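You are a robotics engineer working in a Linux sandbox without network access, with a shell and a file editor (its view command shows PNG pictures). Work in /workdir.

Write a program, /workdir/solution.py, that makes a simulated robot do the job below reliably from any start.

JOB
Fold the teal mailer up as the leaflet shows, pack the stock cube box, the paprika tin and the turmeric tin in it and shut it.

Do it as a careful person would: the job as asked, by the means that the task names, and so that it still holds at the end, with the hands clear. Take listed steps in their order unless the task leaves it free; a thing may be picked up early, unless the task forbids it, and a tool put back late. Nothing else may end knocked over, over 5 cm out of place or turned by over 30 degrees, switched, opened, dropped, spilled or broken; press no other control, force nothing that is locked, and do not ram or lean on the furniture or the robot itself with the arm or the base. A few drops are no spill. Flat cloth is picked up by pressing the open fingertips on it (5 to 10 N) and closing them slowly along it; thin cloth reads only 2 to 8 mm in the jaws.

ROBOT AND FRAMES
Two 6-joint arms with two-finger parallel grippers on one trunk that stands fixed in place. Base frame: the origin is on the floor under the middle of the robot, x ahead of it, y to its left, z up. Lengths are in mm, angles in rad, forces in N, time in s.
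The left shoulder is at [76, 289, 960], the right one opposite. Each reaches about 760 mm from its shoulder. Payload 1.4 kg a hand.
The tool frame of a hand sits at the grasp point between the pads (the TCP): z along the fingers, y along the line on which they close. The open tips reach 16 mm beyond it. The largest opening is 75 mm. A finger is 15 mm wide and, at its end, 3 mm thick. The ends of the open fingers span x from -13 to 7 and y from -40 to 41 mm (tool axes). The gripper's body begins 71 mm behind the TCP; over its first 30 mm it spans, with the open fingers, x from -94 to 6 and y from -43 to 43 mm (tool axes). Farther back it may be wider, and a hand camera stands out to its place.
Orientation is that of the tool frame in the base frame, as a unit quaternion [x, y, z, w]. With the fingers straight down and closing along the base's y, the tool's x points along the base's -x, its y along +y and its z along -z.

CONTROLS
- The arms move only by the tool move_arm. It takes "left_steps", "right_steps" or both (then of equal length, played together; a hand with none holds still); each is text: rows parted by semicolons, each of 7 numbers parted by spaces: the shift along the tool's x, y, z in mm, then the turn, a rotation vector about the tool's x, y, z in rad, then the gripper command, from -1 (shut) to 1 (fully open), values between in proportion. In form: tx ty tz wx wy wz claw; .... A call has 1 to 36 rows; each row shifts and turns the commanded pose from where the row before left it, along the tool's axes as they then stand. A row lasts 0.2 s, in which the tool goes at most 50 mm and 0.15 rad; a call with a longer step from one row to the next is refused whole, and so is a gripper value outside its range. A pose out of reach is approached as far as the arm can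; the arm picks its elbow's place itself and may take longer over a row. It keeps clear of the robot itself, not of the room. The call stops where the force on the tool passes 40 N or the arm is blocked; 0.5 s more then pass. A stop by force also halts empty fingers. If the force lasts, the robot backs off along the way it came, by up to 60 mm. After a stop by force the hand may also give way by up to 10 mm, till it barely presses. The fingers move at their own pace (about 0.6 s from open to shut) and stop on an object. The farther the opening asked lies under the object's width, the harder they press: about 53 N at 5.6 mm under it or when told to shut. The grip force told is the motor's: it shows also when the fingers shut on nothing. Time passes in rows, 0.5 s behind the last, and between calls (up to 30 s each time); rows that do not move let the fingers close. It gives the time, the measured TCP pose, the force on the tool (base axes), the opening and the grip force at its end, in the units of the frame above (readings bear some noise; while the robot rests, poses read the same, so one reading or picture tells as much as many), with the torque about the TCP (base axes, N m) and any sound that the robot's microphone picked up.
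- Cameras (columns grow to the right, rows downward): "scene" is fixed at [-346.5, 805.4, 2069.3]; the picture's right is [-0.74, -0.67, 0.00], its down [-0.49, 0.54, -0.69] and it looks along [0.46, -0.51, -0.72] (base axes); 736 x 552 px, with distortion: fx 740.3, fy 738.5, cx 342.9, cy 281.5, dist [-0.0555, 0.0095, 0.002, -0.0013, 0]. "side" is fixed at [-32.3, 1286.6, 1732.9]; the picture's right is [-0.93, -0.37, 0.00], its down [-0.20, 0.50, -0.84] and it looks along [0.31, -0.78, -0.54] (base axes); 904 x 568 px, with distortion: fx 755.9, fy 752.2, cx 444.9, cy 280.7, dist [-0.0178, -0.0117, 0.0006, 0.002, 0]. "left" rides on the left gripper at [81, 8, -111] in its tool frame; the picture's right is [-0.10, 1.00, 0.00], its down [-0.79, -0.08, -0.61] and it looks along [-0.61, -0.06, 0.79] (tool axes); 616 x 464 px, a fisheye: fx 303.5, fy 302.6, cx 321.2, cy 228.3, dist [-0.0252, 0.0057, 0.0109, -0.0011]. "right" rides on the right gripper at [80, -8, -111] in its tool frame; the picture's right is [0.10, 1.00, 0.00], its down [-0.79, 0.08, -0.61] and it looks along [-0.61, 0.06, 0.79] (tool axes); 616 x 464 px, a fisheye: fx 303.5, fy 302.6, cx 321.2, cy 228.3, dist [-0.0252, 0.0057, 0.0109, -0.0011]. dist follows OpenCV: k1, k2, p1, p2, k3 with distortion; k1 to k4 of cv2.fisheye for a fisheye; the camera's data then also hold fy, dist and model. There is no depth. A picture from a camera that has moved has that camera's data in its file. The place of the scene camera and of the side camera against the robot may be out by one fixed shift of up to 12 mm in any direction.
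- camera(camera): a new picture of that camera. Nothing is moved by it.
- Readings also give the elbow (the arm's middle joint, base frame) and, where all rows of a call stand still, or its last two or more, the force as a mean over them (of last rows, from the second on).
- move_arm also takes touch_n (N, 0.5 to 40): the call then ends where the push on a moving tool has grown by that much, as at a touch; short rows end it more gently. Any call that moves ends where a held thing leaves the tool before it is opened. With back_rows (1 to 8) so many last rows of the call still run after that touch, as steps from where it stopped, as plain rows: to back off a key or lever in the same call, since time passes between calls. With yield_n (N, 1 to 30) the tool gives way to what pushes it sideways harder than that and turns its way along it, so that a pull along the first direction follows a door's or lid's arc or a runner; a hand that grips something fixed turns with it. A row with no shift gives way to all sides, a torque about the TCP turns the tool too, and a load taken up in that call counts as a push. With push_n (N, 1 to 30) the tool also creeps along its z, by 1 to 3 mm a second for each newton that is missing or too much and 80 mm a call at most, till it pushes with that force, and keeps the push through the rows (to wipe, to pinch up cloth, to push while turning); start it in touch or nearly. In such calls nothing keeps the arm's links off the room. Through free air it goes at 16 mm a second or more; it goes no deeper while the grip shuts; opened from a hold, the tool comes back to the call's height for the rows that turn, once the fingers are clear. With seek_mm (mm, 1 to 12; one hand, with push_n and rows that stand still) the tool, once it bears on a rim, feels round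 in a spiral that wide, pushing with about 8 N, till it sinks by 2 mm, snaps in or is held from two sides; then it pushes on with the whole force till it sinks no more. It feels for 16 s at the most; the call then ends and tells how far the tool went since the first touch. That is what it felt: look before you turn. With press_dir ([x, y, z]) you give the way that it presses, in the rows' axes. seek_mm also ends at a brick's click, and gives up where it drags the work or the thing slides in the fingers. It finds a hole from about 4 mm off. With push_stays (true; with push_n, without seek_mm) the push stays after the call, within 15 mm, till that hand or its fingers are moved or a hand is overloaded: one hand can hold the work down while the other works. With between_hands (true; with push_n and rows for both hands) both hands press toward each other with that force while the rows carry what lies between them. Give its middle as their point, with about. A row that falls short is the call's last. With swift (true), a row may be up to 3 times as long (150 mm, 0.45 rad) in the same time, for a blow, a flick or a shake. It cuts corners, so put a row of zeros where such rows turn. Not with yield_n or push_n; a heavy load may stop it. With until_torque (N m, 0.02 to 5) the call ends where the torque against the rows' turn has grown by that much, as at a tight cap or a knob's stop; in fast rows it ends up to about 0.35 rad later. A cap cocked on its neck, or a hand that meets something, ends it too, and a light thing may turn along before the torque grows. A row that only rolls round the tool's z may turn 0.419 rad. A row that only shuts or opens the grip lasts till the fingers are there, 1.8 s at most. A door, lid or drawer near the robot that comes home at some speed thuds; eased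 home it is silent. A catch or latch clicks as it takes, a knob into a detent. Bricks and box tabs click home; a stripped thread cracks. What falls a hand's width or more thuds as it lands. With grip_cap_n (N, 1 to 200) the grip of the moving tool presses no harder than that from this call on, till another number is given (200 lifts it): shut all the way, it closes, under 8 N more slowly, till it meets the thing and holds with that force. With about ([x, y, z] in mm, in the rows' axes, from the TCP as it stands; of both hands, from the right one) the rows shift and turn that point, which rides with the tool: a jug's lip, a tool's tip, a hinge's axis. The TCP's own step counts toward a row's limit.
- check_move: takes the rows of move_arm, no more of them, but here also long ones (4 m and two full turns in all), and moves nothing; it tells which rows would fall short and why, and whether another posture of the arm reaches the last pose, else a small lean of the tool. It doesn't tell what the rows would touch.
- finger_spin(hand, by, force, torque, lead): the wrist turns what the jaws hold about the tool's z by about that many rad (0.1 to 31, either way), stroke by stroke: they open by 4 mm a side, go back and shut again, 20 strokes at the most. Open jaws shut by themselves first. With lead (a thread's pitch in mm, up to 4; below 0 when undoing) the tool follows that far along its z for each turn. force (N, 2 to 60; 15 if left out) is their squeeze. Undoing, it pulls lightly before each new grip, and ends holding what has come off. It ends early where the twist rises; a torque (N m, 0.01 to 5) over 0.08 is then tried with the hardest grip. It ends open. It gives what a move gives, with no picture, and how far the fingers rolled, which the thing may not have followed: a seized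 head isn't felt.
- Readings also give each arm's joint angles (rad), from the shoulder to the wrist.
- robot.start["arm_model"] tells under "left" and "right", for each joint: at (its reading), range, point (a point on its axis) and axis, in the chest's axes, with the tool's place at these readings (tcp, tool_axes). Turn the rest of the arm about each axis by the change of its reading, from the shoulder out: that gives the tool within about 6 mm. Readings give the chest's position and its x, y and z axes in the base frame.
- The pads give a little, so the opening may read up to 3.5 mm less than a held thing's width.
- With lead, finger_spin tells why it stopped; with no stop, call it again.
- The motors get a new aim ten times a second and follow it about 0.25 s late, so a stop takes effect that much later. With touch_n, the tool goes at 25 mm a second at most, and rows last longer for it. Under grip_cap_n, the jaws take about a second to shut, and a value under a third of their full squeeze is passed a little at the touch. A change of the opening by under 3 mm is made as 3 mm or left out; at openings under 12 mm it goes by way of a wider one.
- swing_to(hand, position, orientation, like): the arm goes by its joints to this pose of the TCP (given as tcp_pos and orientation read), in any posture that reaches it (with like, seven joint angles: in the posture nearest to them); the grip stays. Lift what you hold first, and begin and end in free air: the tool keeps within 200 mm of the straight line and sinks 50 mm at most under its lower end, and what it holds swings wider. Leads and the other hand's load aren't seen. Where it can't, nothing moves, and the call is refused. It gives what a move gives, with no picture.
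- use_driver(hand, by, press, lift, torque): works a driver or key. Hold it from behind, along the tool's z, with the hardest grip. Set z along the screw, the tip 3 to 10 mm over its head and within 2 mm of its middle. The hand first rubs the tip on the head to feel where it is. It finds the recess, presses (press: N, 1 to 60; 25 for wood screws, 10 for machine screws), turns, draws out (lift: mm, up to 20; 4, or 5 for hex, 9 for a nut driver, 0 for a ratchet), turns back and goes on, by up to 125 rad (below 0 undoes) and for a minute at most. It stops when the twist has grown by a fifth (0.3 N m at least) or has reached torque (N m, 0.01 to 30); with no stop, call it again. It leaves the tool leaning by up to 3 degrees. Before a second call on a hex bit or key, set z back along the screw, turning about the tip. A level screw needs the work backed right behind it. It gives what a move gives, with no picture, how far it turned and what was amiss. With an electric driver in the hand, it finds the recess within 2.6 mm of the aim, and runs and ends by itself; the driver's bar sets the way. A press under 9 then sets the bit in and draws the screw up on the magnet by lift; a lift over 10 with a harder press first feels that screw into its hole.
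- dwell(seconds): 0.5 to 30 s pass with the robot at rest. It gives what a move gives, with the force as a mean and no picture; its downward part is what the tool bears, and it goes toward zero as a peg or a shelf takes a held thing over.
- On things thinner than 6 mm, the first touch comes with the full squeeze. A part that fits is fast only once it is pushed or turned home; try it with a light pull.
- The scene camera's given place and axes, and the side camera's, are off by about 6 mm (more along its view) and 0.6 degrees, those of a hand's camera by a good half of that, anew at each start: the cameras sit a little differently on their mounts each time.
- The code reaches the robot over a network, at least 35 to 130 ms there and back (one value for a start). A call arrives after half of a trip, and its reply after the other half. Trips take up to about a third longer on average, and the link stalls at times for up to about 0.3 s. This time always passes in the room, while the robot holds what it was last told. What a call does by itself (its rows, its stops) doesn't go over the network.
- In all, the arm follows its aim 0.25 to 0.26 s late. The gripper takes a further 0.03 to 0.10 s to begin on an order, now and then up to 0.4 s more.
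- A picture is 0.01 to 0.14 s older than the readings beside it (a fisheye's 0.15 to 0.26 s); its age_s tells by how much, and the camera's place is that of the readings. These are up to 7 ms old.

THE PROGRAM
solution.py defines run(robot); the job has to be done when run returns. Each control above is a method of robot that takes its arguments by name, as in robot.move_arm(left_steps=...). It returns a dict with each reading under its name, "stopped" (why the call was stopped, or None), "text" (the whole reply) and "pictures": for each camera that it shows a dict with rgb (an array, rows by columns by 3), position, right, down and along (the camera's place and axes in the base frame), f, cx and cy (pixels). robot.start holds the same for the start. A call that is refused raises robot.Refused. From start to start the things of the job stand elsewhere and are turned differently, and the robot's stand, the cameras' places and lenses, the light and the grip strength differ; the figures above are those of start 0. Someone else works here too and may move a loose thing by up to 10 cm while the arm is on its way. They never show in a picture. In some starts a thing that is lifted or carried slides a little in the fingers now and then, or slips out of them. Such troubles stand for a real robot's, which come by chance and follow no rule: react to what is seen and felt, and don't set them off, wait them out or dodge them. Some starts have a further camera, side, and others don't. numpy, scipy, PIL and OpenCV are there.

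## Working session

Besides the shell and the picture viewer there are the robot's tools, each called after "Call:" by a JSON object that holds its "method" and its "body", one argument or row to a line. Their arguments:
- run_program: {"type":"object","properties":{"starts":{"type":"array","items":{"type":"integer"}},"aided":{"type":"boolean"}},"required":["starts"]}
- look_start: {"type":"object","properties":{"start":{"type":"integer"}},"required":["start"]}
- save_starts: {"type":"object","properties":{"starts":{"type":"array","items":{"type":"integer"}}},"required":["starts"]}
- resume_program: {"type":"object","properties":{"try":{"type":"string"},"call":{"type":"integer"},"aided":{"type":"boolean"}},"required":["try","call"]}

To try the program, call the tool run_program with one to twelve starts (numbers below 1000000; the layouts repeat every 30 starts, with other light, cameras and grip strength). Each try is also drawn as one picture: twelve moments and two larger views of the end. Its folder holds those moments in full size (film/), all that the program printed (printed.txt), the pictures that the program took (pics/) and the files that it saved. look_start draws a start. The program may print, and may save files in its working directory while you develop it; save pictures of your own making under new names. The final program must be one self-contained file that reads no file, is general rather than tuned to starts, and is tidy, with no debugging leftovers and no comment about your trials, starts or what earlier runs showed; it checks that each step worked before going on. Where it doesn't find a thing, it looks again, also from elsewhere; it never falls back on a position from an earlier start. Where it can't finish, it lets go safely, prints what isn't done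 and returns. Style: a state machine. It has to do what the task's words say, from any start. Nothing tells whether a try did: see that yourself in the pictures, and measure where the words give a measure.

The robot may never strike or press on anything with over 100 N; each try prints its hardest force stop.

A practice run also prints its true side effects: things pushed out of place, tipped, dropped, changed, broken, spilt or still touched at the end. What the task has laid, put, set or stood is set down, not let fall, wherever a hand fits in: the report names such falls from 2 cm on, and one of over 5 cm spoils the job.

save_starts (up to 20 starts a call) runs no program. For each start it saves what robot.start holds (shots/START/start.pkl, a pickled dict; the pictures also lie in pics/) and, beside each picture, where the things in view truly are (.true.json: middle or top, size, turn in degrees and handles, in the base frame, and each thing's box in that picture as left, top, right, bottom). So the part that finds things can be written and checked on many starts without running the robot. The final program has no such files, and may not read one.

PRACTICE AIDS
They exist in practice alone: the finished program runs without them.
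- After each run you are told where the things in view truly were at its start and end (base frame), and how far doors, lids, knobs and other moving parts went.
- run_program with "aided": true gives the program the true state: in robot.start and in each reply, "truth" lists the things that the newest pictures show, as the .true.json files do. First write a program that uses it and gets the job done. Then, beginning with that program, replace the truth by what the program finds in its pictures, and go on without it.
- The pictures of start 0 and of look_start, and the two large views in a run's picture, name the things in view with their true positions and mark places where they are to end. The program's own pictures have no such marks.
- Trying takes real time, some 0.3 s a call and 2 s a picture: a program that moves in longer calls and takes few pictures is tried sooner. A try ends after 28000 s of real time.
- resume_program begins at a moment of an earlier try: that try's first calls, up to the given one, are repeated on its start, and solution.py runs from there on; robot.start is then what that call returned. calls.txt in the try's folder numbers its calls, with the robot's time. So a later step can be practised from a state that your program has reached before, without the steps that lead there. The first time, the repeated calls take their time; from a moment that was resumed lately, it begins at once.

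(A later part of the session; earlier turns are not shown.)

```bash
cd /workdir; cat src/g_hands.py
```

```text
# ---------------------------------------------------------------- working with the hands

UP = vec(0, 0, 1)
LEVEL = vec(1, 1, 0)
HOLDING = 14.0
GRIP = 25.0
HOME, HOME_SPREAD = vec(420, 60, 0), vec(50, 120, 18)
EASY, UNEASY, WORTH_MOVING, TIGHTEST = 5.0, 7.0, 3.5, -7.0


class Misplaced(Exception):
    """The mailer lies badly for a step. The argument is a better place."""


class Moved(Trouble):
    """Something is no longer where it was seen."""


def attitude(mailer, heading, back, left):
    """A hand that points down, is turned by a heading and then leans to the mailer's back and left."""
    return mailer.frame[:3, :3] @ turn(np.radians([-left, back, 0])) @ rz(heading) @ DOWN


def touching(R, point, towards, width=0.0, finger=0):
    """The pose in which the shut tips, or the tip of one finger (+1 or -1), bear on a point from a direction."""
    corners = FINGERTIP + (0, width / 2, 0)
    corners = (corners * (1, finger, 1) if finger else np.vstack([corners, corners * (1, -1, 1)])) @ R.T
    middle = corners.mean(0)
    return pose(R, point - middle - towards * ((corners - middle) @ towards).max())


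def beneath(T, mailer, name):
    """The pose of a shut hand, lowered away from a panel till the panel's edge just lies on the fingers."""
    points = carry(mailer.fold(name), COVERS[name] - (0, 0, 1.5))
    for _ in range(12):
        gap = gap_to_points(T, 0.0, points, 0.0)
        if gap > -0.3:
            break
        T = shifted(T, 1.1 * gap * mailer.inward(name))
    return T


def edgewise(lean, facing):
    """A hand that points along a panel's -u, turned in the panel's plane, with a finger on either face."""
    return rz(lean) @ np.array([[0, 0, -1], [-facing, 0, 0], [0, facing, 0]])


def astride(mailer, name, r, along, lean, tilt, facing, gap, push=(0, 0, 0)):
    """The step that has one fingertip on a folding panel, r from its crease, and the other a gap behind its parent."""
    parent, hinge, _ = PANELS[name]
    F, point = mailer.fold(parent) @ hinge, carry(mailer.fold(name) @ hinge, (r, along, -1.5))
    R = F[:3, :3] @ ry(lean) @ edgewise(0, facing) @ ry(-tilt)
    width = np.clip(((point - F[:3, 3]) @ F[:3, 2] + 1.5 + gap) / cosd(lean), 0, 75)
    return Step(touching(R, point, mailer.inward(name), width, facing), push, width, facing * width / 2)


def lowest(T, width):
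    """The height of the lowest corner of the fingertips."""
    corners = FINGERTIP + (0, width / 2, 0)
    return carry(T, np.vstack([corners, corners * (1, -1, 1)]))[:, 2].min()


def shifted(T, by):
    return pose(p=by) @ T


def about(T, axis, degrees):
    """The turn about an axis through the origin of a pose."""
    return pose(turn(np.radians(degrees) * axis), T[:3, 3]) @ pose(p=-T[:3, 3])


def drawn_back(T, mm):
    return T @ pose(p=(0, 0, -mm))


def holder(hand, heading, back, out, spread=(35, 15, 15)):
    """Free values for the attitude of a hand that holds something down."""
    s = SIDE[hand]
    return dict(zip(('hold heading', 'hold back', 'hold left'), zip((s * heading, back, s * out), spread)))


def holding(m, p, u, v, w=3.0):
    """Steps that bring the shut tips down on a spot: above it, just over it, and pressing."""
    T = touching(attitude(m, p['hold heading'], p['hold back'], p['hold left']), m.spot('floor', u, v, w), -UP)
    return [Step(shifted(drawn_back(T, 50), 8 * UP), width=0.0), Step(shifted(T, 4 * UP), width=0.0, speed=70),
            Step(T, -HOLDING * UP, width=0.0, speed=25)]


def on_floor(m, p, v):
    return holding(m, p, np.clip(p['hold u'], -42, 42), np.clip(v, -76, 76))


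def by_flap(hand, facing, p, mailers):
    """Steps of a hand that takes the flap: clear of it, holding it in each pose of the mailer, and clear again."""
    grip = pose(edgewise(SIDE[hand] * p['grip lean'], facing), (261, SIDE[hand] * p['grip v'], 1.5))
    poses = [m.fold('flap') @ grip for m in mailers]
    return [Step(T, width=width) for T, width in zip([drawn_back(poses[0], 55), *poses, drawn_back(poses[-1], 55)],
                                                     [56.0, 56.0] + [0.0] * (len(poses) - 2) + [56.0, 56.0])]


BOW = {'bow x': (0, 30), 'bow y': (0, 30)}


def stops_to(m, goal, p, count, lift=0.0):
    """The mailer on its way to a goal, which may bow round what is in between."""
    return [m.moved(m.place + t * (goal - m.place) + 4 * t * (1 - t) * vec(p['bow x'], p['bow y'], 0), lift) for t in np.linspace(0, 1, count)]


class Script:
    """The path of a working hand by phases, each a list of (mailer, step), and the steps of the hand that holds."""

    def __init__(self, hand, hold, inward, bearing, outward, finish=(), brace=0.4):
        self.hand, self.hold, self.finish, self.brace = hand, hold, finish, brace
        self.inward, self.bearing, self.outward = inward, bearing, outward

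    def __iter__(self):
        path = [*self.inward, *self.bearing, *self.finish, *self.outward]
        for k, (m, step) in enumerate(path):
            yield m, {self.hand: step, **({OTHER[self.hand]: self.hold[2 * (0 < k < len(path) - 1)]} if self.hold else {})}


class Hands:
    """Planned moves of the two hands round the mailer."""

    def __init__(self, body):
        self.body, self.room, self.mailer = body, Room(body), None
        self.go, self.may_move = body.move, True

    def travel(self, hand, goal, width):
        vias = self.room.route(hand, goal, width, self.mailer)
        self.go({hand: [Step(T, width=width) for T in vias + vias[-1:]]}, speed=170, spin=0.6, by_joints=True, grip_cap_n=GRIP)

    def rest(self, hand):
        s = SIDE[hand]
        place = vec(290, s * max(s * self.mailer.place[1] + 270, 230), 950)
        self.travel(hand, pose(rz(-45 * s) @ ry(-5) @ DOWN, place), 0.0)

    def in_way(self, hand, steps):
        """How near the other arm stands to where these steps take a hand."""
        return gap_between(self.room.ordered(hand, steps), self.room.standing(OTHER[hand])[1]).min()

    def arrive(self, goals):
        """Take hands to their steps, first the one whose place is free."""
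        order = sorted(goals, key=lambda hand: -min(self.in_way(hand, [goals[hand]]), 40))
        if self.in_way(order[0], [goals[order[0]]]) < 14:
            self.rest(OTHER[order[0]])
        for hand in order:
            try:
                self.travel(hand, goals[hand].T, goals[hand].width)
            except Blocked:
                self.rest(OTHER[hand])
                self.travel(hand, goals[hand].T, goals[hand].width)
                if hand != order[0]:
                    self.travel(order[0], goals[order[0]].T, goals[order[0]].width)

    def make_room(self, hand, steps):
        if self.in_way(hand, steps) < 60:
            self.rest(OTHER[hand])

    def clearance(self, hand):
        """How far a hand is from the mailer and the table, up to 25 mm."""
        arm = self.body[hand]
        return gap_to_points(arm.now, arm.width, np.vstack([self.mailer.cloud, arm.now[:3, 3] * LEVEL + TABLE * UP]), 0.0)

    def attempt(self, hand, paths, **options):
        """Take a hand along the first of some paths that the robot lets it go."""
        for path in paths:
            with suppress(Trouble):
                return self.go({hand: path}, **options)

    def part(self):
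        """Take the arms away from each other: a free hand steps aside, one at the card tips about its fingertips."""
        for hand in sorted(SIDE, key=self.clearance, reverse=True):
            arm, s, wrist = self.body[hand], SIDE[hand], (-44, 0, -166)
            if self.clearance(hand) > 22:
                self.attempt(hand, [shifted(arm.now, by) for by in ((0, 38 * s, 10), (0, 20 * s, 35), (-30, 25 * s, 0), (30, 25 * s, 0))], speed=240)
            else:
                axis = unit(np.cross(-arm.now[:3, 2], carry(arm.now, wrist) - carry(self.body[OTHER[hand]].now, wrist)))
                tipped = about(arm.now @ pose(p=TIP), axis, 7) @ arm.now
                self.attempt(hand, [Step(tipped, width=min(75.0, arm.width + 8) * (arm.width > 1.2))], spin=0.7)

    def back_off(self, crowded):
        """Let go of whatever card the fingers hold, and draw both hands back along their fingers."""
        order = sorted(SIDE, key=lambda hand: self.body[hand].width < 1.2)
        for arm in self.body.arms.values():
            arm.rebase()
        if crowded or gap_between(*(self.room.standing(hand)[0] for hand in SIDE)) < 12:
            self.part()
        for hand in order:
            T, width = self.body[hand].now, min(75.0, self.body[hand].width + 20) * (self.body[hand].width > 1.2)
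            if self.clearance(hand) < 22:
                self.attempt(hand, [[Step(T, width=width)] * 3 + [Step(shifted(drawn_back(T, out), up * UP))]
                                    for out, up in ((70, 15), (45, 5), (0, 45), (20, 0))], speed=60)

    def plan(self, ways, movable=True, mailer=None):
        """The best of several ways, each a builder of moments with its free values. It may call for a better place."""
        m = mailer or self.mailer

        def search(placing, first=None):
            found = []
            for build, free in ways:
                def made(p):
                    return build(m.moved([p[key] for key in placing]) if placing else m, p)
                cost, margin, p = self.room.best(made, {**free, **placing}, first)
                found.append((cost, margin, p, made(p)))
                if cost < EASY:
                    break
            return min(found, key=lambda way: way[0])
        cost, margin, p, moments = search({})
        self.moments = list(moments)
        self.note(f'plan {cost:.1f} m{margin:.1f} ' + ' '.join(f'{v:.0f}' for v in p.values()))
        cost += np.sum(strangeness((m.place - HOME) / HOME_SPREAD) ** 2)
        if movable and self.may_move and cost > UNEASY:
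            placing = dict(zip(('x', 'y', 'yaw'), zip(HOME, HOME_SPREAD)))
            there = search(placing)
            for aside in ((0, 0, 0), (60, 50, 20), (10, 50, -20)):
                if there[0] > 2 * EASY:
                    there = min(there, search(placing, dict(zip(placing, m.place + aside))), key=lambda way: way[0])
            self.note(f'plan there {there[0]:.1f} m{there[1]:.1f} ' + ' '.join(f'{v:.0f}' for v in there[2].values()))
            if 1.2 * there[0] + WORTH_MOVING < cost:
                raise Misplaced(vec(*(there[2][key] for key in placing)))
        if margin < TIGHTEST:
            raise Trouble('there is no room for the hands')
        return moments

    def confirm(self):
        pass

    def take(self, hand, T):
        self.go({hand: [Step(T), *[Step(T, width=w) for w in (40, 25, 12, 0, 0, 0)]]}, speed=70)
        self.holds_card(hand)

    def holds_card(self, hand):
        self.note(f'took w{self.body[hand].width:.1f}')
        if not 1.0 < self.body[hand].width < 6:
            raise Trouble('the fingers did not shut on the card')

    def release(self, hand, at, above):
        self.go({hand: [Step(at), Step(at), *[Step(at, width=w) for w in (15, 40, 56, 56)], Step(above, speed=90)]}, speed=30, spin=0.2)

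    def carry_to(self, place):
        """Take the mailer by its flap to another place, or as far towards it as one hand can."""
        m, grip = self.mailer, {'grip lean': (25, 25), 'grip v': (15, 22), **BOW}

        def way(hand, facing, goal):
            def build(m, p):
                m = m.bent({}, ('flap',))
                stops = [m, *stops_to(m, goal, p, 5, 8), m.moved(goal)]
                return [(stop, {hand: step}) for stop, step in zip(stops[:1] + stops + stops[-1:], by_flap(hand, facing, p, stops))]
            return build, grip
        hands = sorted(SIDE, key=lambda hand: -SIDE[hand] * (m.place[1] + place[1]))
        moments = self.plan_towards(place, lambda goal: [way(hand, facing * SIDE[hand], goal) for facing in (1, -1) for hand in hands])
        hand, steps = next(iter(moments[0][1])), [step for _, steps in moments for step in steps.values()]
        self.make_room(hand, steps)
        self.arrive({hand: steps[0]})
        self.confirm()
        self.take(hand, steps[1].T)
        self.go({hand: steps[2:-2]}, speed=60, spin=0.25)
        self.note('carried')
        self.release(hand, steps[-2].T, steps[-1].T)
        self.mailer = Mailer(moments[-1][0].place, m.angles)

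    def plan_towards(self, place, ways):
        """A move to a place, or part of the way there, on which the mailer nowhere lies much worse than it does now."""
        for share in (1, 0.6, 0.3):
            try:
                moments = self.plan(ways(self.mailer.place + share * (place - self.mailer.place)), False)
            except Trouble:
                continue
            margins = self.room.margins(moments)
            if share < 0.5 or (margins[:, :-1].min() > -2 and margins[:, -1].min() > min(0, margins[0, -1]) - 7):
                return moments
        raise Trouble('the mailer cannot be moved')

    def fold(self, script, finish, grip=GRIP):
        """One hand holds the mailer; the other goes in, bears on the card, dwells and comes out."""
        hand, other, down = script.hand, OTHER[script.hand], script.hold
        inward, bearing, outward = script.inward, script.bearing, script.outward
        self.arrive({other: down[0], hand: inward[0][1]})
        self.confirm()
        self.go({other: down[1:]})
        table = self.enter(hand, [step for _, step in inward[1:]], grip)
        slid, reached = self.bear(hand, [step.changed(table) for _, step in inward[-1:] + bearing], down[2], script.brace)
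        down = [step.changed(slid) for step in down]
        if reached < len(bearing) - 1.5:
            outward = [(m, Step(step.T, width=step.width)) for m, step in (inward[:1] + bearing)[int(reached)::-1]]
        elif callable(finish):
            slid = finish(hand, down[2]) - bearing[-1][1].tip()
        else:
            self.body.dwell(finish)
        self.note('held')
        self.go({hand: [step.changed(slid) for _, step in outward], other: down[2]}, speed=70)
        self.go({other: down[1::-1]})
        self.mailer = Mailer(outward[-1][0].place + slid * LEVEL, outward[-1][0].angles)

    def fold_alone(self, script, seconds):
        """One hand goes in, bears on the card, dwells and comes out; the mailer's own footing takes the load."""
        hand = script.hand
        self.make_room(hand, [steps[hand] for _, steps in script])
        self.arrive({hand: script.inward[0][1]})
        self.confirm()
        self.go({hand: [step for _, step in script.inward[1:]]}, speed=60)
        self.bear(hand, [step for _, step in script.inward[-1:] + script.bearing])
        self.body.dwell(seconds)
        self.note('held')
        self.go({hand: [step for _, step in script.outward]}, speed=60)
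        self.mailer = Mailer(self.mailer.place, script.outward[-1][0].angles)

    def bear(self, hand, steps, hold=None, brace=0.0):
        """Follow steps against the card's spring, pushing harder where the hand lags. Gives how far the mailer slid and the hand got."""
        arm, holder, last = self.body[hand], self.body[OTHER[hand]], len(steps) - 1
        pin, slid, extra, done, way, weight = hold and hold.tip(holder.now), np.zeros(3), np.zeros(3), 0.0, np.zeros(3), 0.0
        for _ in range(last + 6):
            aim = min(done + 1, last)
            k = min(int(aim - 1e-6), last - 1)
            stride = steps[k + 1].tip() - steps[k].tip()
            length = max(np.linalg.norm(stride), 1.0)
            extra, way = turn(np.cross(way, stride / length)) @ extra, stride / length
            step = steps[k].towards(steps[k + 1], aim - k).changed(slid, extra)
            weight = np.clip(weight + 0.6 * (holder.force[2] - HOLDING - 1), -5, 8)
            counter = capped(-brace * step.push[:3] * LEVEL - 0.15 * slid, 9 * brace) + weight * UP
            self.go({hand: step, OTHER[hand]: hold.changed(force=counter)} if hold else {hand: step}, speed=60)
            moved = (hold.tip(holder.now) - pin) * LEVEL if hold else slid
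            lag, slid = step.tip() - step.tip(arm.now) + moved - slid, moved
            self.note(f'{aim:.1f} lag{np.round(self.mailer.frame[:3, :3].T @ lag)} P{np.round(self.mailer.frame[:3, :3].T @ step.push[:3])} H{holder.force[2]:.0f} s{np.linalg.norm(slid):.0f}' + (f' w{arm.width:.0f}/{step.width:.0f}' if 0 < step.width < 75 else ''))
            done = aim - np.clip((lag @ way - 4) / length, 0, 0.8)
            extra = capped(0.85 * extra + 0.13 * lag, 7.0)
            if aim == last and lag @ way < 3:
                break
        return slid, done

    def enter(self, hand, steps, grip):
        """Go in. A step that dips under the table's top feels its height; the steps after it skim over that."""
        arm, table, trim = self.body[hand], None, 0.0

        def lowered(step, by):
            self.go({hand: step.changed(-by * UP)}, speed=50, grip_cap_n=grip)
            return lowest(arm.now, step.width) - TABLE
        for step in steps:
            depth = TABLE - lowest(step.T, step.width)
            height = lowered(step, -trim - (table or 0.0))
            if table is not None:
                self.note(f'enter h{height - table:.1f}/{-depth:.1f} table {table:.1f} off{np.round(self.mailer.frame[:3, :3].T @ (step.tip(arm.now) - step.tip()))} F{arm.force[2]:.0f}')
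            if depth > 1:
                for more in (4, 8, 12, 16):
                    table, height = height, lowered(step, more)
                    self.note(f'felt {table:.1f} {height:.1f}')
                    if height > table - 1.5:
                        break
            elif table is not None:
                trim = np.clip(trim - 0.7 * (height - table + depth), -7, 4)
        astray = np.linalg.norm(steps[-1].tip(arm.now) - steps[-1].tip(arm.meant))
        self.note(f'entered {astray:.1f}')
        if astray > 12:
            raise Trouble(f'the {hand} hand has run into the card')
        if steps[0].width > 0 == steps[-1].width:
            self.go({hand: [Step(arm.meant, width=0.0)] * 2})
            self.holds_card(hand)
        return (table or 0.0) * UP

    def note(self, tag):
        pass
```

```bash
cd /workdir; cat src/h_folds.py
```

```text
# ---------------------------------------------------------------- the folds


def springs_to(angle):
    """Where a crease comes to rest after it has been held at an angle."""
    return max(0.0, 0.62 * angle - 6)


def resists(mailer, name, length, start):
    """Torque in N mm with which a crease of some length, at rest at a start angle, pushes back."""
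    return length * np.clip(0.06 * (mailer.angles[name] - start), 0.0, 1.6)


class Folds(Hands):

    def __init__(self, body):
        super().__init__(body)
        self.unrolled, self.latched = set(SIDE), set()

    def drag_to(self, place, press=5):
        """Slide the flat mailer to another place with the shut tips of both hands on its sides."""
        m, arms = self.mailer, self.body.arms

        def ways(goal):
            def build(m, p):
                stops = stops_to(m, goal, p, 5)
                return [(stop, {hand: Step(touching(attitude(stops[2], s * p[hand + ' heading'], p[hand + ' back'], s * p[hand + ' out']),
                                                    stop.spot('floor', p[hand + ' u'], s * p[hand + ' v'], 3.0), -UP), -press * UP, 0.0)
                                for hand, s in SIDE.items()}) for stop in stops]
            free = {'heading': (-35, 35), 'back': (-8, 15), 'out': (5, 15), 'u': (0, 12), 'v': (130, 14)}
            return [(build, {**{f'{hand} {name}': value for hand in SIDE for name, value in free.items()}, **BOW})]
        moments = self.plan_towards(place, ways)
        path = [steps for _, steps in moments]
        self.arrive({hand: Step(shifted(drawn_back(step.T, 40), 8 * UP), width=0.0) for hand, step in path[0].items()})
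        self.confirm()
        self.go({hand: [Step(shifted(step.T, 4 * UP), speed=70), Step(step.T, step.push[:3], speed=25)] for hand, step in path[0].items()})
        start = {hand: path[0][hand].tip(arms[hand].now) for hand in SIDE}
        pull = {hand: 0.4 * press * capped(path[-1][hand].tip() - path[0][hand].tip(), 10) / 10 for hand in SIDE}
        for steps in path[1:] + path[-1:] * 2:
            self.go({hand: steps[hand].changed(force=pull[hand]) for hand in SIDE}, speed=45)
            lag = {hand: (steps[hand].tip() - path[0][hand].tip() + start[hand] - steps[hand].tip(arms[hand].now)) * LEVEL for hand in SIDE}
            self.note(f'lag {lag["left"][:2]} {lag["right"][:2]}')
            pull = {hand: capped(pull[hand] + 0.12 * lag[hand], press) for hand in SIDE}
        ends = {hand: shifted(path[-1][hand].T, -lag[hand]) for hand in SIDE}
        self.go({hand: [Step(T, -press * UP), Step(shifted(T, 5 * UP)), Step(shifted(drawn_back(T, 40), 8 * UP))] for hand, T in ends.items()})
        self.mailer = Mailer(moments[-1][0].place, m.angles)

    def pinch_wing(self, top=44, press=18):
        """Kink a flat wing up: one fingertip pins the lid behind the crease, the other pad lifts the wing's edge."""
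        hand, name, s, length, wide = 'left', 'left wing', 1, 49, 68.0
        self.plan([self.raising()], mailer=self.mailer.bent({name: 18}))

        def way(facing):
            def build(m, p):
                out = m.way(0, s, 0)

                def placed(behind, angle, gap=0.0):
                    dx = length * cosd(angle) + 1.5 * sind(angle) + behind + gap
                    dy = length * sind(angle) - 1.5 * cosd(angle) - 1.5 - (angle == 0)
                    width, lifted = np.hypot(dx, dy), angle > 0
                    y, z = facing * (out * dx + UP * dy) / width, (out * dy - UP * dx) / width
                    R = np.c_[np.cross(y, z), y, z] @ ry(-p['tilt'])
                    corner = vec(np.clip(0.5 + p['tilt'], -5, 6), -facing * (width / 2 + 3 * lifted), 16)
                    T = pose(R, m.spot('floor', 187, s * 87, 3.0) - (behind + 3 * lifted) * out - R @ corner)
                    return m.bent({name: angle}, (name,)), Step(T, -press * UP, width - 3 * (gap == 0), -facing * width * (0.5 if lifted else 0.05))
                (flat, seat), room = placed(wide - length - 5.5, 0, 5.5), wide - length - 10
                path = [(flat, Step(shifted(seat.T, 40 * UP), width=wide)), (flat, seat), placed(room, 0)]
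                path += [placed(room * (1 - top * t / 50), top * t) for t in (0.25, 0.5, 0.75, 1)] + [placed(room * (1 - top / 50), 0.45 * top)]
                return [(bent, {hand: step}) for bent, step in path]
            return build, {'tilt': (18, 14)}
        above, seat, pinch, *lift, lower = steps = [steps[hand] for _, steps in self.plan([way(s), way(-s)], False)]
        self.make_room(hand, steps)
        self.arrive({hand: above})
        self.confirm()
        seat.speed, lower = 15, lower.changed(force=6 * UP)
        for step in lift + [lower]:
            step.width = length - 12
        self.go({hand: [Step(shifted(seat.T, 4 * UP), width=wide), seat]}, speed=60)
        self.go({hand: [pinch] * 4}, grip_cap_n=15)
        self.note(f'shut w{self.body[hand].width:.1f}')
        self.go({hand: lift}, spin=0.4, grip_cap_n=10)
        self.note(f'lifted w{self.body[hand].width:.1f}')
        if self.body[hand].width > length - 9:
            self.body.dwell(4)
        self.go({hand: lower}, spin=0.5)
        loose = Step(lower.T, lower.push[:3], min(75.0, self.body[hand].width + 3), lower.push[3])
        self.go({hand: [loose, loose, Step(shifted(lower.T, 6 * UP), speed=100), Step(shifted(lower.T, 40 * UP), width=75.0)]}, grip_cap_n=GRIP)
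        self.mailer = Mailer(self.mailer.place, {**self.mailer.angles, name: 0.55 * top - 6})

    def raise_back(self):
        self.fold(self.plan([self.raising()]), 8, 12)

    def raising(self, top=112):
        """One finger slides under the kinked left wing. Held lightly by that wing, the lid takes the back wall up."""
        wing, start, wide = 'left wing', self.mailer.angles['back'], 36.0

        def build(m, p):
            kink = p['kink'] if start < 12 else max(self.mailer.angles[wing], p['kink'] - start)

            def placed(angle, lid=0.0, width=0.0, push=0.0):
                bent = m.bent({'back': angle, 'lid': lid, wing: kink}, (wing,))
                lean = np.interp(angle, (p['pivot'], top), (p['lean'], p['end lean']))
                T = bent.fold(wing) @ pose(edgewise(lean, -1), (p['along'], 129, max(1.5, width / 2)))
                return bent, Step(T, push * bent.inward('lid'), width)
            level, near = m.bent({}, (wing,)), placed(start, width=wide)[1]
            if start < 12:
                T, out = shifted(near.T, (TABLE - lowest(near.T, wide)) * UP), -unit(near.T[:3, 2] * LEVEL)
                inward = [(level, Step(shifted(T, mm * out + w * UP), width=wide, speed=speed))
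                          for mm, w, speed in ((30, 35, None), (32, 7, None), (32, -3, 12), (31, 2.5, 20), (16, 2.5, 25), (0, 2.5, 25))]
            else:
                near = near.changed(-8 * level.inward(wing))
                inward = [(level, Step(drawn_back(near.T, 45), width=wide)), (level, near)]
            inward += [placed(start, width=width) for width in (20.0, 0.0)]
            bearing = [placed(angle, np.interp(angle - start, (0, 30), (0, 10)), push=np.interp(angle - start, (0, 30), (0, 2.5)))
                       for angle in np.linspace(start, top, int((top - start) / 16) + 2)[1:]]
            outward = [placed(top + t * (springs_to(top) - top), 10 * (1 - t)) for t in (0.33, 0.67, 1)]
            bent, last = outward[-1]
            outward += [(bent, Step(drawn_back(last.T, mm), width=width)) for mm, width in ((0, 15.0), (0, 30.0), (45, 30.0))]
            return Script('left', on_floor(m, p, p['hold v']), inward, bearing, outward)
        return build, {'lean': (110, 12), 'end lean': (40, 15), 'pivot': (30, 12), 'along': (186, 3), 'kink': (31, 3),
                       'hold u': (5, 4), 'hold v': (10, 20), **holder('right', -90, -42, 18, (15, 8, 10))}

    def press_back(self, top=158):
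        """Bend the back wall far over, so that it stays upright. The lid comes to lean on the hand that holds the front."""
        start, soft = self.mailer.angles['back'], ('left back ear', 'left wing')
        foremost = -105 if self.mailer.angles['front'] < 10 else -42

        def build(m, p):
            def lying(lean, skew):
                return m.frame[:3, :3] @ rz(-skew) @ rx(-lean) @ rz(p['roll']) @ DOWN
            first, last, bearing = lying(p['lean'], p['skew']), lying(p['end lean'], p['end skew']), []
            for angle, r in ((start, 85), (72, 83), (86, 76), (102, 66), (115, 57), (126, 52), (136, 51), (146, 51), (top, 51)):
                bent = m.bent({'back': angle, 'lid': 0.1 * max(0, r - 58) - 1.5 * max(0, angle - p['give'])}, soft + ('lid',) * (r > 58))
                T = touching(between(first, last, (angle - 80) / 50), bent.spot('lid' if r > 58 else 'back', 59 + r, 66), bent.inward('back'))
                push = (resists(bent, 'back', 190, start - 14) / r * bent.inward('back') if angle < 140 else
                        m.way(-5, 0, -np.interp(angle, (146, top), (13, 16))))
                if angle > start + 6 or not bearing:
                    bearing.append((bent, Step(T, push, 0.0)))
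            near = shifted(bearing[0][1].T, -24 * m.inward('back'))
            inward = [(m.bent({}, soft), Step(T, width=0.0)) for T in (drawn_back(near, 100), near)]
            rest = m.bent({'back': springs_to(top)}, soft)
            outward = [(bent, Step(step.T, 0.3 * step.push[:3], 0.0)) for bent, step in bearing[-2::-1]
                       if bent.angles['back'] > rest.angles['back']]
            clear = touching(first, rest.spot('back', 59 + 80, 70, -18), rest.inward('back'))
            outward += [(rest, Step(drawn_back(clear, mm), width=0.0)) for mm in (0, 100)]
            return Script('left', holding(m, p, max(foremost, p['hold u']), 66 - p['apart']), inward, bearing, outward)
        free = {'lean': (67, 6), 'skew': (-15, 6), 'roll': (-2, 6), 'end lean': (47, 8), 'end skew': (15, 8), 'give': (147, 4),
                'hold u': (foremost + 18, 16), 'apart': (28, 13), **holder('right', -95, -45, 13, (20, 8, 14))}
        self.fold(self.plan([(build, free)]), 14)

    def kink(self, name, top):
        """Give a flat wall a set: one hand pins it to the table, the other tips the mailer up by its flap."""
        rest, front = springs_to(top), name == 'front'

        def way(hand, facing):
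            s, other = SIDE[hand], OTHER[hand]

            def build(m, p):
                clear, _, pin = holding(m, p, *((-75, s * p['along']) if front else (-p['along'], s * 120)))
                tipped = [m.tipped(name, angle) for angle in (*np.linspace(0, top, 4), (top + rest) / 2, rest)]
                level = m.bent({name: rest}, (name, 'flap'))
                return [(stop, {hand: step, other: grip}) for stop, step, grip in
                        zip([m, *tipped, level, level], [clear] + [pin] * 6 + [clear] * 2, by_flap(other, facing, p, tipped + [level]))]
            free = ({'along': (70, 10), **holder(hand, 10, -34, 42, (45, 12, 8)), 'grip lean': (80, 20), 'grip v': (48, 10)} if front else
                    {'along': (12, 10), **holder(hand, 0, -24, 46, (30, 12, 8)), 'grip lean': (70, 20), 'grip v': (50, 10)})
            return build, free
        hands = ('left', 'right') if front else (name.split()[0],)
        moments = self.plan([way(hand, facing * SIDE[hand]) for facing in (1, -1) for hand in hands])
        hand, other = moments[0][1]
        clear, pin = moments[0][1][hand], moments[1][1][hand]
        near, (above, *held, down, away) = Step(shifted(pin.T, 4 * UP), speed=70), [steps[other].T for _, steps in moments]
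        self.arrive(moments[0][1])
        self.confirm()
        self.take(other, held[0])
        self.go({hand: [near, pin]})
        self.go({other: held[1:4], hand: pin}, speed=80, spin=0.35)
        self.note(f'tipped F{self.body[hand].force}')
        self.body.dwell(5)
        self.go({other: held[4:], hand: pin}, speed=80, spin=0.35)
        self.go({hand: [near, clear]})
        self.note('free')
        self.go({other: down}, speed=80, spin=0.35)
        self.release(other, down, away)
        self.mailer = Mailer(self.mailer.place, moments[-1][0].angles)

    def press_front(self, top=158, wide=66.0):
        """One hand stands behind the back wall. The other, with its fingers side by side, pushes the front wall's edge up and far over."""
        start = self.mailer.angles['front']

        def way(hand, v):
            s = SIDE[hand]

            def build(m, p):
                def placed(angle, off=0.0):
                    bent = m.bent({'front': angle}, ('front',))
                    lean = np.interp(angle, (50, 100, 145), (p['back'], p['mid back'], p['end back']))
                    face, aim = max(angle, 90 + WEDGE + lean), np.interp(angle, (30, 60, 90, 120, 140, top), (102, 110, 116, 122, 135, top))
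                    overlap = np.interp(angle, (30, 125), (14, 10))
                    corner = bent.spot('front', -117, -s * v) + m.frame[:3, :3] @ ry(face) @ vec(overlap, 0, -off) + m.way(np.interp(angle, (80, 125), (2, 9)) * (off == 0), 0, 0)
                    push = np.interp(angle, (125, 140, 155), (resists(bent, 'front', 190, start - 3) / 55 / cosd(aim - angle), 11, 17))
                    T = pose(attitude(m, 0, lean, 0), corner) @ pose(p=(5, 0, -16))
                    return bent, Step(T, (off == 0) * push * m.way(sind(aim), 0, cosd(aim)), wide)
                near = placed(start, 8)[1]
                inward = [(m, Step(shifted(near.T, m.way(*by)), width=wide)) for by in ((-12, 0, 45), (0, 0, 0))]
                bearing = [placed(angle) for angle in np.linspace(start, top, int((top - start) / 15) + 2)]
                rest = springs_to(top)
                outward = [(bent, step.changed(force=-0.7 * step.push[:3])) for bent, step in bearing[-2::-1] if bent.angles['front'] > rest]
                bent, clear = placed(rest, 14)
                outward += [(bent, clear), (bent, Step(shifted(clear.T, m.way(-12, 0, 40)), width=wide))]
                return Script(hand, holding(m, p, 68, -s * min(85, v + p['apart']), 0.0), inward, bearing, outward, brace=0.8)
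            return build, {'back': (-12, 6), 'mid back': (-12, 6), 'end back': (-28, 10), 'apart': (10, 10),
                           **holder(OTHER[hand], -35, 18, 47, (25, 12, 10))}
        self.fold(self.plan([way(hand, v) for v in (16, 52) for hand in SIDE]), 14)

    def turn_ear(self, hand, end, top=145):
        name, s, e = f'{hand} {end} ear', SIDE[hand], 1 if end == 'back' else -1
        start = self.mailer.angles[name]

        def build(m, p):
            def lying(lean, skew):
                return m.frame[:3, :3] @ rz(-s * e * skew) @ rx(-s * lean) @ rz(s * p['roll']) @ DOWN
            first, last = lying(p['lean'], p['skew']), lying(p['end lean'], p['end skew'])

            def placed(angle, off=0.0):
                bent = m.bent({name: angle}, (name,))
                point = bent.spot(name, e * (59 + np.interp(angle, (80, top), (p['height'], 14))), s * (95 + 42), -off)
                T = touching(between(first, last, angle / top), point, bent.inward(name))
                return bent, Step(T, (off == 0) * resists(bent, name, 55, start - 10) / 42 * bent.inward(name), 0.0)
            bearing = [placed(angle) for angle in np.linspace(start, top, int((top - start) / 20) + 2)]
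            near = shifted(bearing[0][1].T, e * m.way(15 + 18 * sind(max(0, -start)), 0, 0) if start < 20 else -14 * m.inward(name))
            inward = [(m, Step(drawn_back(near, mm), width=0.0)) for mm in (60, 30, 0)]
            outward = [placed(angle, 3) for angle in np.linspace(top - 10, springs_to(top), 3)] + [placed(springs_to(top), 15)]
            outward.append((outward[-1][0], Step(drawn_back(outward[-1][1].T, 60), width=0.0)))
            return Script(hand, on_floor(m, p, -s * p['apart']), inward, bearing, outward)
        free = {'lean': (48, 12), 'skew': (15 - 12 * e, 15), 'roll': (22, 25), 'end lean': (47 + 4 * e, 15), 'end skew': (-10 - 28 * e, 20),
                'height': (24, 3), 'hold u': (0, 10), 'apart': (35, 15), **holder(OTHER[hand], -82, -9, 22)}
        self.fold(self.plan([(build, free)]), 6)

    def roll_side(self, hand):
        """Lift a side over its ears, roll its inner wall down with one finger while the other backs it, and snap it home."""
        s, angles = SIDE[hand], self.mailer.angles
        outer, top, inner = (f'{hand} {part}' for part in ('outer', 'top', 'inner'))
        soft = (outer, top, inner, f'{hand} front ear', f'{hand} back ear')
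        first, kink = min(angles[outer] + 2, 80), angles[top] + angles[inner]

        def build(m, p):
            def shaped(up, over):
                strip = np.interp(over, (0, 30, 80, 114, 146, 180), (0, 15, 66, 92, 90, 79))
                return m.bent({outer: up, top: strip, inner: over - strip}, soft)

            def lying(lean, tilt):
                return m.frame[:3, :3] @ rx(-s * lean) @ ry(tilt) @ DOWN
            low, u, bearing, sprung = lying(p['lean'], p['low tilt']), p['u'], [], kink > 45
            for up in np.linspace(first, 88, int((88 - first) / 15) + 2):
                if sprung:
                    bent = m.bent({outer: up}, soft)
                    T = touching(lying(max(38, 100 - up), p['tilt']), bent.spot(outer, u, s * (98.2 + 42)), bent.inward(outer), 75.0, s)
                    bearing.append((bent, Step(T, min(3.0, 1 + (up - first) / 15) * bent.inward(outer), 75.0, s * 37.5)))
                else:
                    bent = shaped(up, kink + np.interp(up, (first, first + 15, first + 75), (0, 6, 18)))
                    R = between(lying(40, p['tilt']), low, np.interp(up, (40, 88), (1, 0)))
                    T = touching(R, bent.spot(inner, u, s * (163.2 + 38)), bent.inward(inner))
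                    bearing.append((bent, Step(beneath(T, bent, inner), min(2.5, 1 + (up - first) / 15) * bent.inward(inner), 0.0)))
            T = shifted(bearing[0][1].T, -8 * m.inward(outer if sprung else inner))
            T = shifted(T, max(0, TABLE + 5 - lowest(T, 75.0 * sprung)) * UP)
            inward = [(m.bent({}, soft), Step(shifted(T, m.way(0, s * v, w)), width=75.0 * sprung)) for v, w in ((45, 40), (30, 12 * sprung), (0, 0))]
            for over, lean, r, gap in ((25, 38, 38, 12), (44, 35, 35, 10), (62, 31, 31, 8), (80, 25, 27, 5), (98, 18, 25, 3), (114, 10, 25, 2),
                                       (130, 4, 28, 1), (144, 0, 33, 1), (154, 0, 38, 1), (166, 0, 39, 0), (180, 0, 39, 0)):
                bent, R = shaped(90, over), lying(lean, p['tilt'])
                point = bent.spot(inner, u, s * (163.2 + r + 10 * (sprung and r < 30)))
                width = min(75, (99.7 + gap - (point - m.frame[:3, 3]) @ m.way(0, s, 0)) / cosd(lean))
                T = touching(R, point, bent.inward(inner), width, -s)
                down = np.interp(over, (50, 80, 115, 154, 180), (2, 4, 5.5, 5, 3))
                if over > min(kink + 12, 90):
                    bearing.append((bent, Step(T, m.way(0, -2.5 * s * (over < 100), -down), width, -s * width / 2)))
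            done = shaped(90, 180)
            T = pose(R, done.spot('floor', u, s * 95, 23)) @ pose(p=-TIP)
            if kink > 150:
                inward, bearing = [(done, Step(drawn_back(T, mm), width=50.0)) for mm in (60, 0)], []
            snapped = about(T @ pose(p=TIP - (0, 0, 26)), m.way(s, 0, 0), 13) @ T
            outward = [(done, Step(T, width=26.0))] * 3 + [(done, Step(drawn_back(T, 70), width=26.0))]
            return Script(hand, on_floor(m, p, -s * p['apart']), inward, bearing + [(done, Step(T, width=0.0))], outward,
                          finish=[(done, Step(snapped, width=10.0))])
        free = {'lean': (48, 6), 'low tilt': (-8, 15), 'tilt': (-27, 10), 'u': (0, 6), 'hold u': (-3, 12), 'apart': (44, 15),
                **holder(OTHER[hand], -78, -12, 27)}
        script, clicks = self.plan([(build, free)]), self.body.clicks + 2
        self.unrolled.discard(hand)
        self.fold(script, lambda hand, hold: self.snap(hand, hold, clicks))
        if self.body.clicks >= clicks:
            self.latched.add(hand)

    def snap(self, hand, hold, clicks):
        """Squeeze the rolled wall and rock its top inward till its tabs have clicked home. Gives where the fingertips held it."""
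        arm, axis = self.body[hand], self.mailer.way(SIDE[hand], 0, 0)
        for _ in range(3):
            T = arm.now
            self.go({hand: [Step(T, width=0.0)] * 3, OTHER[hand]: hold})
            self.note(f'squeezed w{arm.width:.1f}')
            if arm.width < 12:
                break
        for grip, angle in product((GRIP, 55), (0, 7, 13, 19, 25)):
            rocked = Step(about(T @ pose(p=TIP - (0, 0, 26)), axis, angle) @ T, -(4 + angle / 4) * UP, 0.0)
            if self.body.clicks < clicks and (angle or grip > GRIP) and self.in_way(hand, [rocked]) > -10:
                with suppress(Trouble):
                    self.go({hand: [rocked if angle else Step(T, width=14.0)] * 2, OTHER[hand]: hold}, grip_cap_n=grip)
                self.note(f'rocked {angle} w{arm.width:.1f} gap {self.in_way(hand, [rocked]):.0f}')
        return carry(T, TIP)

    def twist(self, hands, name, top, lid=0.0):
        """Take a wing or the flap between the fingers and turn it about its crease, while the lid leans by some angle."""
        start, upright = self.mailer.angles[name], self.mailer.angles['lid']
        rest = start + np.sign(top - start) * springs_to(abs(top - start))
        back = upright + np.sign(lid) * springs_to(abs(lid))

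        def way(hand, facing):
            s = SIDE[hand]

            def build(m, p):
                grip = pose(edgewise(s * p['lean'], facing), (265, s * p['along'], 1.5) if name == 'flap' else (p['along'], s * 118, 1.5))

                def placed(angle, leaning, width=0.0, away=0.0):
                    bent = m.bent({name: angle, 'lid': leaning}, (name,))
                    return bent, Step(drawn_back(bent.fold(name) @ grip, away), width=width)
                inward = [placed(start, upright, 45.0, 50)] + [placed(start, upright, width) for width in (45.0, 15.0, 0.0)]
                bearing = [placed(start + (top - start) * t, upright + lid * t) for t in np.linspace(0, 1, int(abs(top - start) / 22) + 2)]
                outward = [placed((top + rest) / 2, (upright + lid + back) / 2), placed(rest, back), placed(rest, back, 15.0),
                           placed(rest, back, 30.0), placed(rest, back, 30.0, 50)]
                return Script(hand, on_floor(m, p, -s * p['apart']), inward, bearing, outward)
            free = ({'lean': (42, 10), 'along': (70, 4), 'apart': (22, 12), **holder(OTHER[hand], 0, -31, 2)} if name == 'flap' else
                    {'lean': (36, 20), 'along': (188, 5), 'apart': (32, 12), **holder(OTHER[hand], -80, -11, 22)})
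            return build, {**free, 'hold u': (-3, 10)}
        self.fold(self.plan([way(hand, facing * SIDE[hand]) for facing in (1, -1) for hand in hands]), 5)

    def crimp_wing(self, hand):
        """One finger sweeps a wing over; then both press it flat against the lid."""
        name, s = f'{hand} wing', SIDE[hand]
        start, lid = self.mailer.angles[name], self.mailer.angles['lid']

        def build(m, p):
            def placed(angle, push=1, free=0.0):
                bent = m.bent({name: angle, 'lid': np.interp(angle - start, (0, 20, 90), (lid, max(lid + 4, 6), max(lid + 2, 3)))}, (name, 'lid'))
                normal, lean = bent.inward(name), np.interp(angle, (60, 150), (p['lean'], 0))
                r, gap = np.interp(angle, (30, 80, 130), (41, 38, 34)), np.interp(angle, (0, 60, 100, 130), (25, 12, 5, 0))
                force = push * resists(bent, name, 103, start - 8) / 38 * (normal + bent.inward('lid') * max(0, -cosd(angle)))
                return bent, astride(bent, name, r, s * p['along'], lean, p['tilt'], s, gap + 2 * free, force).changed(-free * normal)
            bearing = [placed(angle) for angle in np.linspace(start, 170, int((170 - start) / 20) + 2)]
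            (bent, flat), near, (rest, clear) = bearing[-1], placed(start, 0, 10)[1], placed(103, 0, 10)
            inward = [(m, Step(drawn_back(near.T, 55), width=near.width)), (m.bent({}, (name,)), near)]
            outward = [placed(140, 0, 2), (rest, clear), (rest, Step(drawn_back(clear.T, 55), width=clear.width))]
            return Script(hand, on_floor(m, p, -s * p['apart']), inward, bearing + [(bent, Step(flat.T, width=0.0))], outward)
        free = {'tilt': (47, 8), 'along': (-172, 3), 'lean': (10, 6), 'hold u': (-4, 10), 'apart': (30, 12), **holder(OTHER[hand], 0, -34, 2)}
        self.fold(self.plan([(build, free)]), 8)

    def tucking(self, hand):
        """One hand stands behind the box. The other, astride lid and flap, steers the flap in behind the front wall and takes the lid down."""
        s, lid, flap = SIDE[hand], self.mailer.angles['lid'], self.mailer.angles['flap']
        low = np.clip(lid / 35, 0, 1)
        folding = [(lid + more * (1 - 0.8 * low), fold, r, gap + 9 * low * (more > 0), 3 * low * (more > 0), down * (1 - low))
                   for more, fold, r, gap, down in ((0, flap, 36, 14, 0), (5, flap + 12, 36, 6, 1.5), (12, 101, 34, 3, 3.5))]
        folding += [(max(26, lid), 113, 32, 1 + 5 * low, 3 * low, 5 * (1 - low))]
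        folding += [(angle, 115, r, 1, press, down) for angle, r, press, down in ((40, 31, 1, 6), (52, 30, 2, 6.5), (61, 29, 2.5, 7), (69, 26, 2.5, 7.5))
                    if angle > lid + 6]

        def build(m, p):
            path = []
            for angle, fold, r, gap, press, down in folding:
                bent = m.bent({'lid': angle, 'flap': fold}, ('flap', 'lid'))
                step = astride(bent, 'flap', r, s * p['along'], max(14, angle - 12), p['tilt'], -s, gap)
                path.append((bent, Step(step.T, m.way(press, 0, -down), step.width, s * step.width / 2)))
            for angle, lean, width, press in ((76, 66, 54, 2), (82, 78, 60, 1), (88, 90, 68, 0)):
                bent = m.bent({'lid': angle, 'flap': 183 - angle}, ('flap', 'lid'))
                R = astride(bent, 'flap', 0, 0, lean, p['tilt'], -s, 0).T[:3, :3]
                T = touching(R, bent.spot('lid', 117 + 60, s * p['along']), bent.inward('lid'), width, s)
                path.append((bent, Step(T, m.way(press, 0, -9), width, s * width / 2)))
            near = path[0][1].changed(-8 * m.inward('flap'))
            inward = [(m, Step(drawn_back(near.T, 50), width=near.width)), (m, near)]
            outward = [(bent, Step(shifted(drawn_back(T, mm), 12 * UP), width=width)) for mm in (0, 50)]
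            return Script(hand, holding(m, p, 68, s * p['along'], 0.0), inward, path, outward)
        return build, {'tilt': (47, 12), 'along': (-20, 12), **holder(OTHER[hand], -16, 15, 44)}

    def tuck(self):
        self.fold(self.plan([self.tucking(hand) for hand in SIDE]), 8)

    def press_lid(self):
        start = min(self.mailer.angles['lid'], 85)

        def way(hand):
            def build(m, p):
                R = attitude(m, SIDE[hand] * p['heading'], p['back'], SIDE[hand] * p['out'])

                def placed(angle, push=0.0, off=0.0):
                    bent = m.bent({'lid': angle, 'flap': 180 - angle}, ('lid', 'flap'))
                    return bent, Step(touching(R, bent.spot('lid', 117 + 88, 0, -off), bent.inward('lid')), -push * UP, 0.0)
                bearing = [placed(start + (90 - start) * t, push) for t, push in ((0, 2), (0.35, 5), (0.7, 7), (1, 9), (1, 14))]
                return Script(hand, None, [placed(start, 0, 45), placed(start, 0, 8)], bearing, [placed(90, 0, 5), placed(90, 0, 60)])
            return build, {'heading': (-40, 30), 'back': (-5, 10), 'out': (10, 10)}
        self.fold_alone(self.plan([way(hand) for hand in SIDE], False), 10)
```

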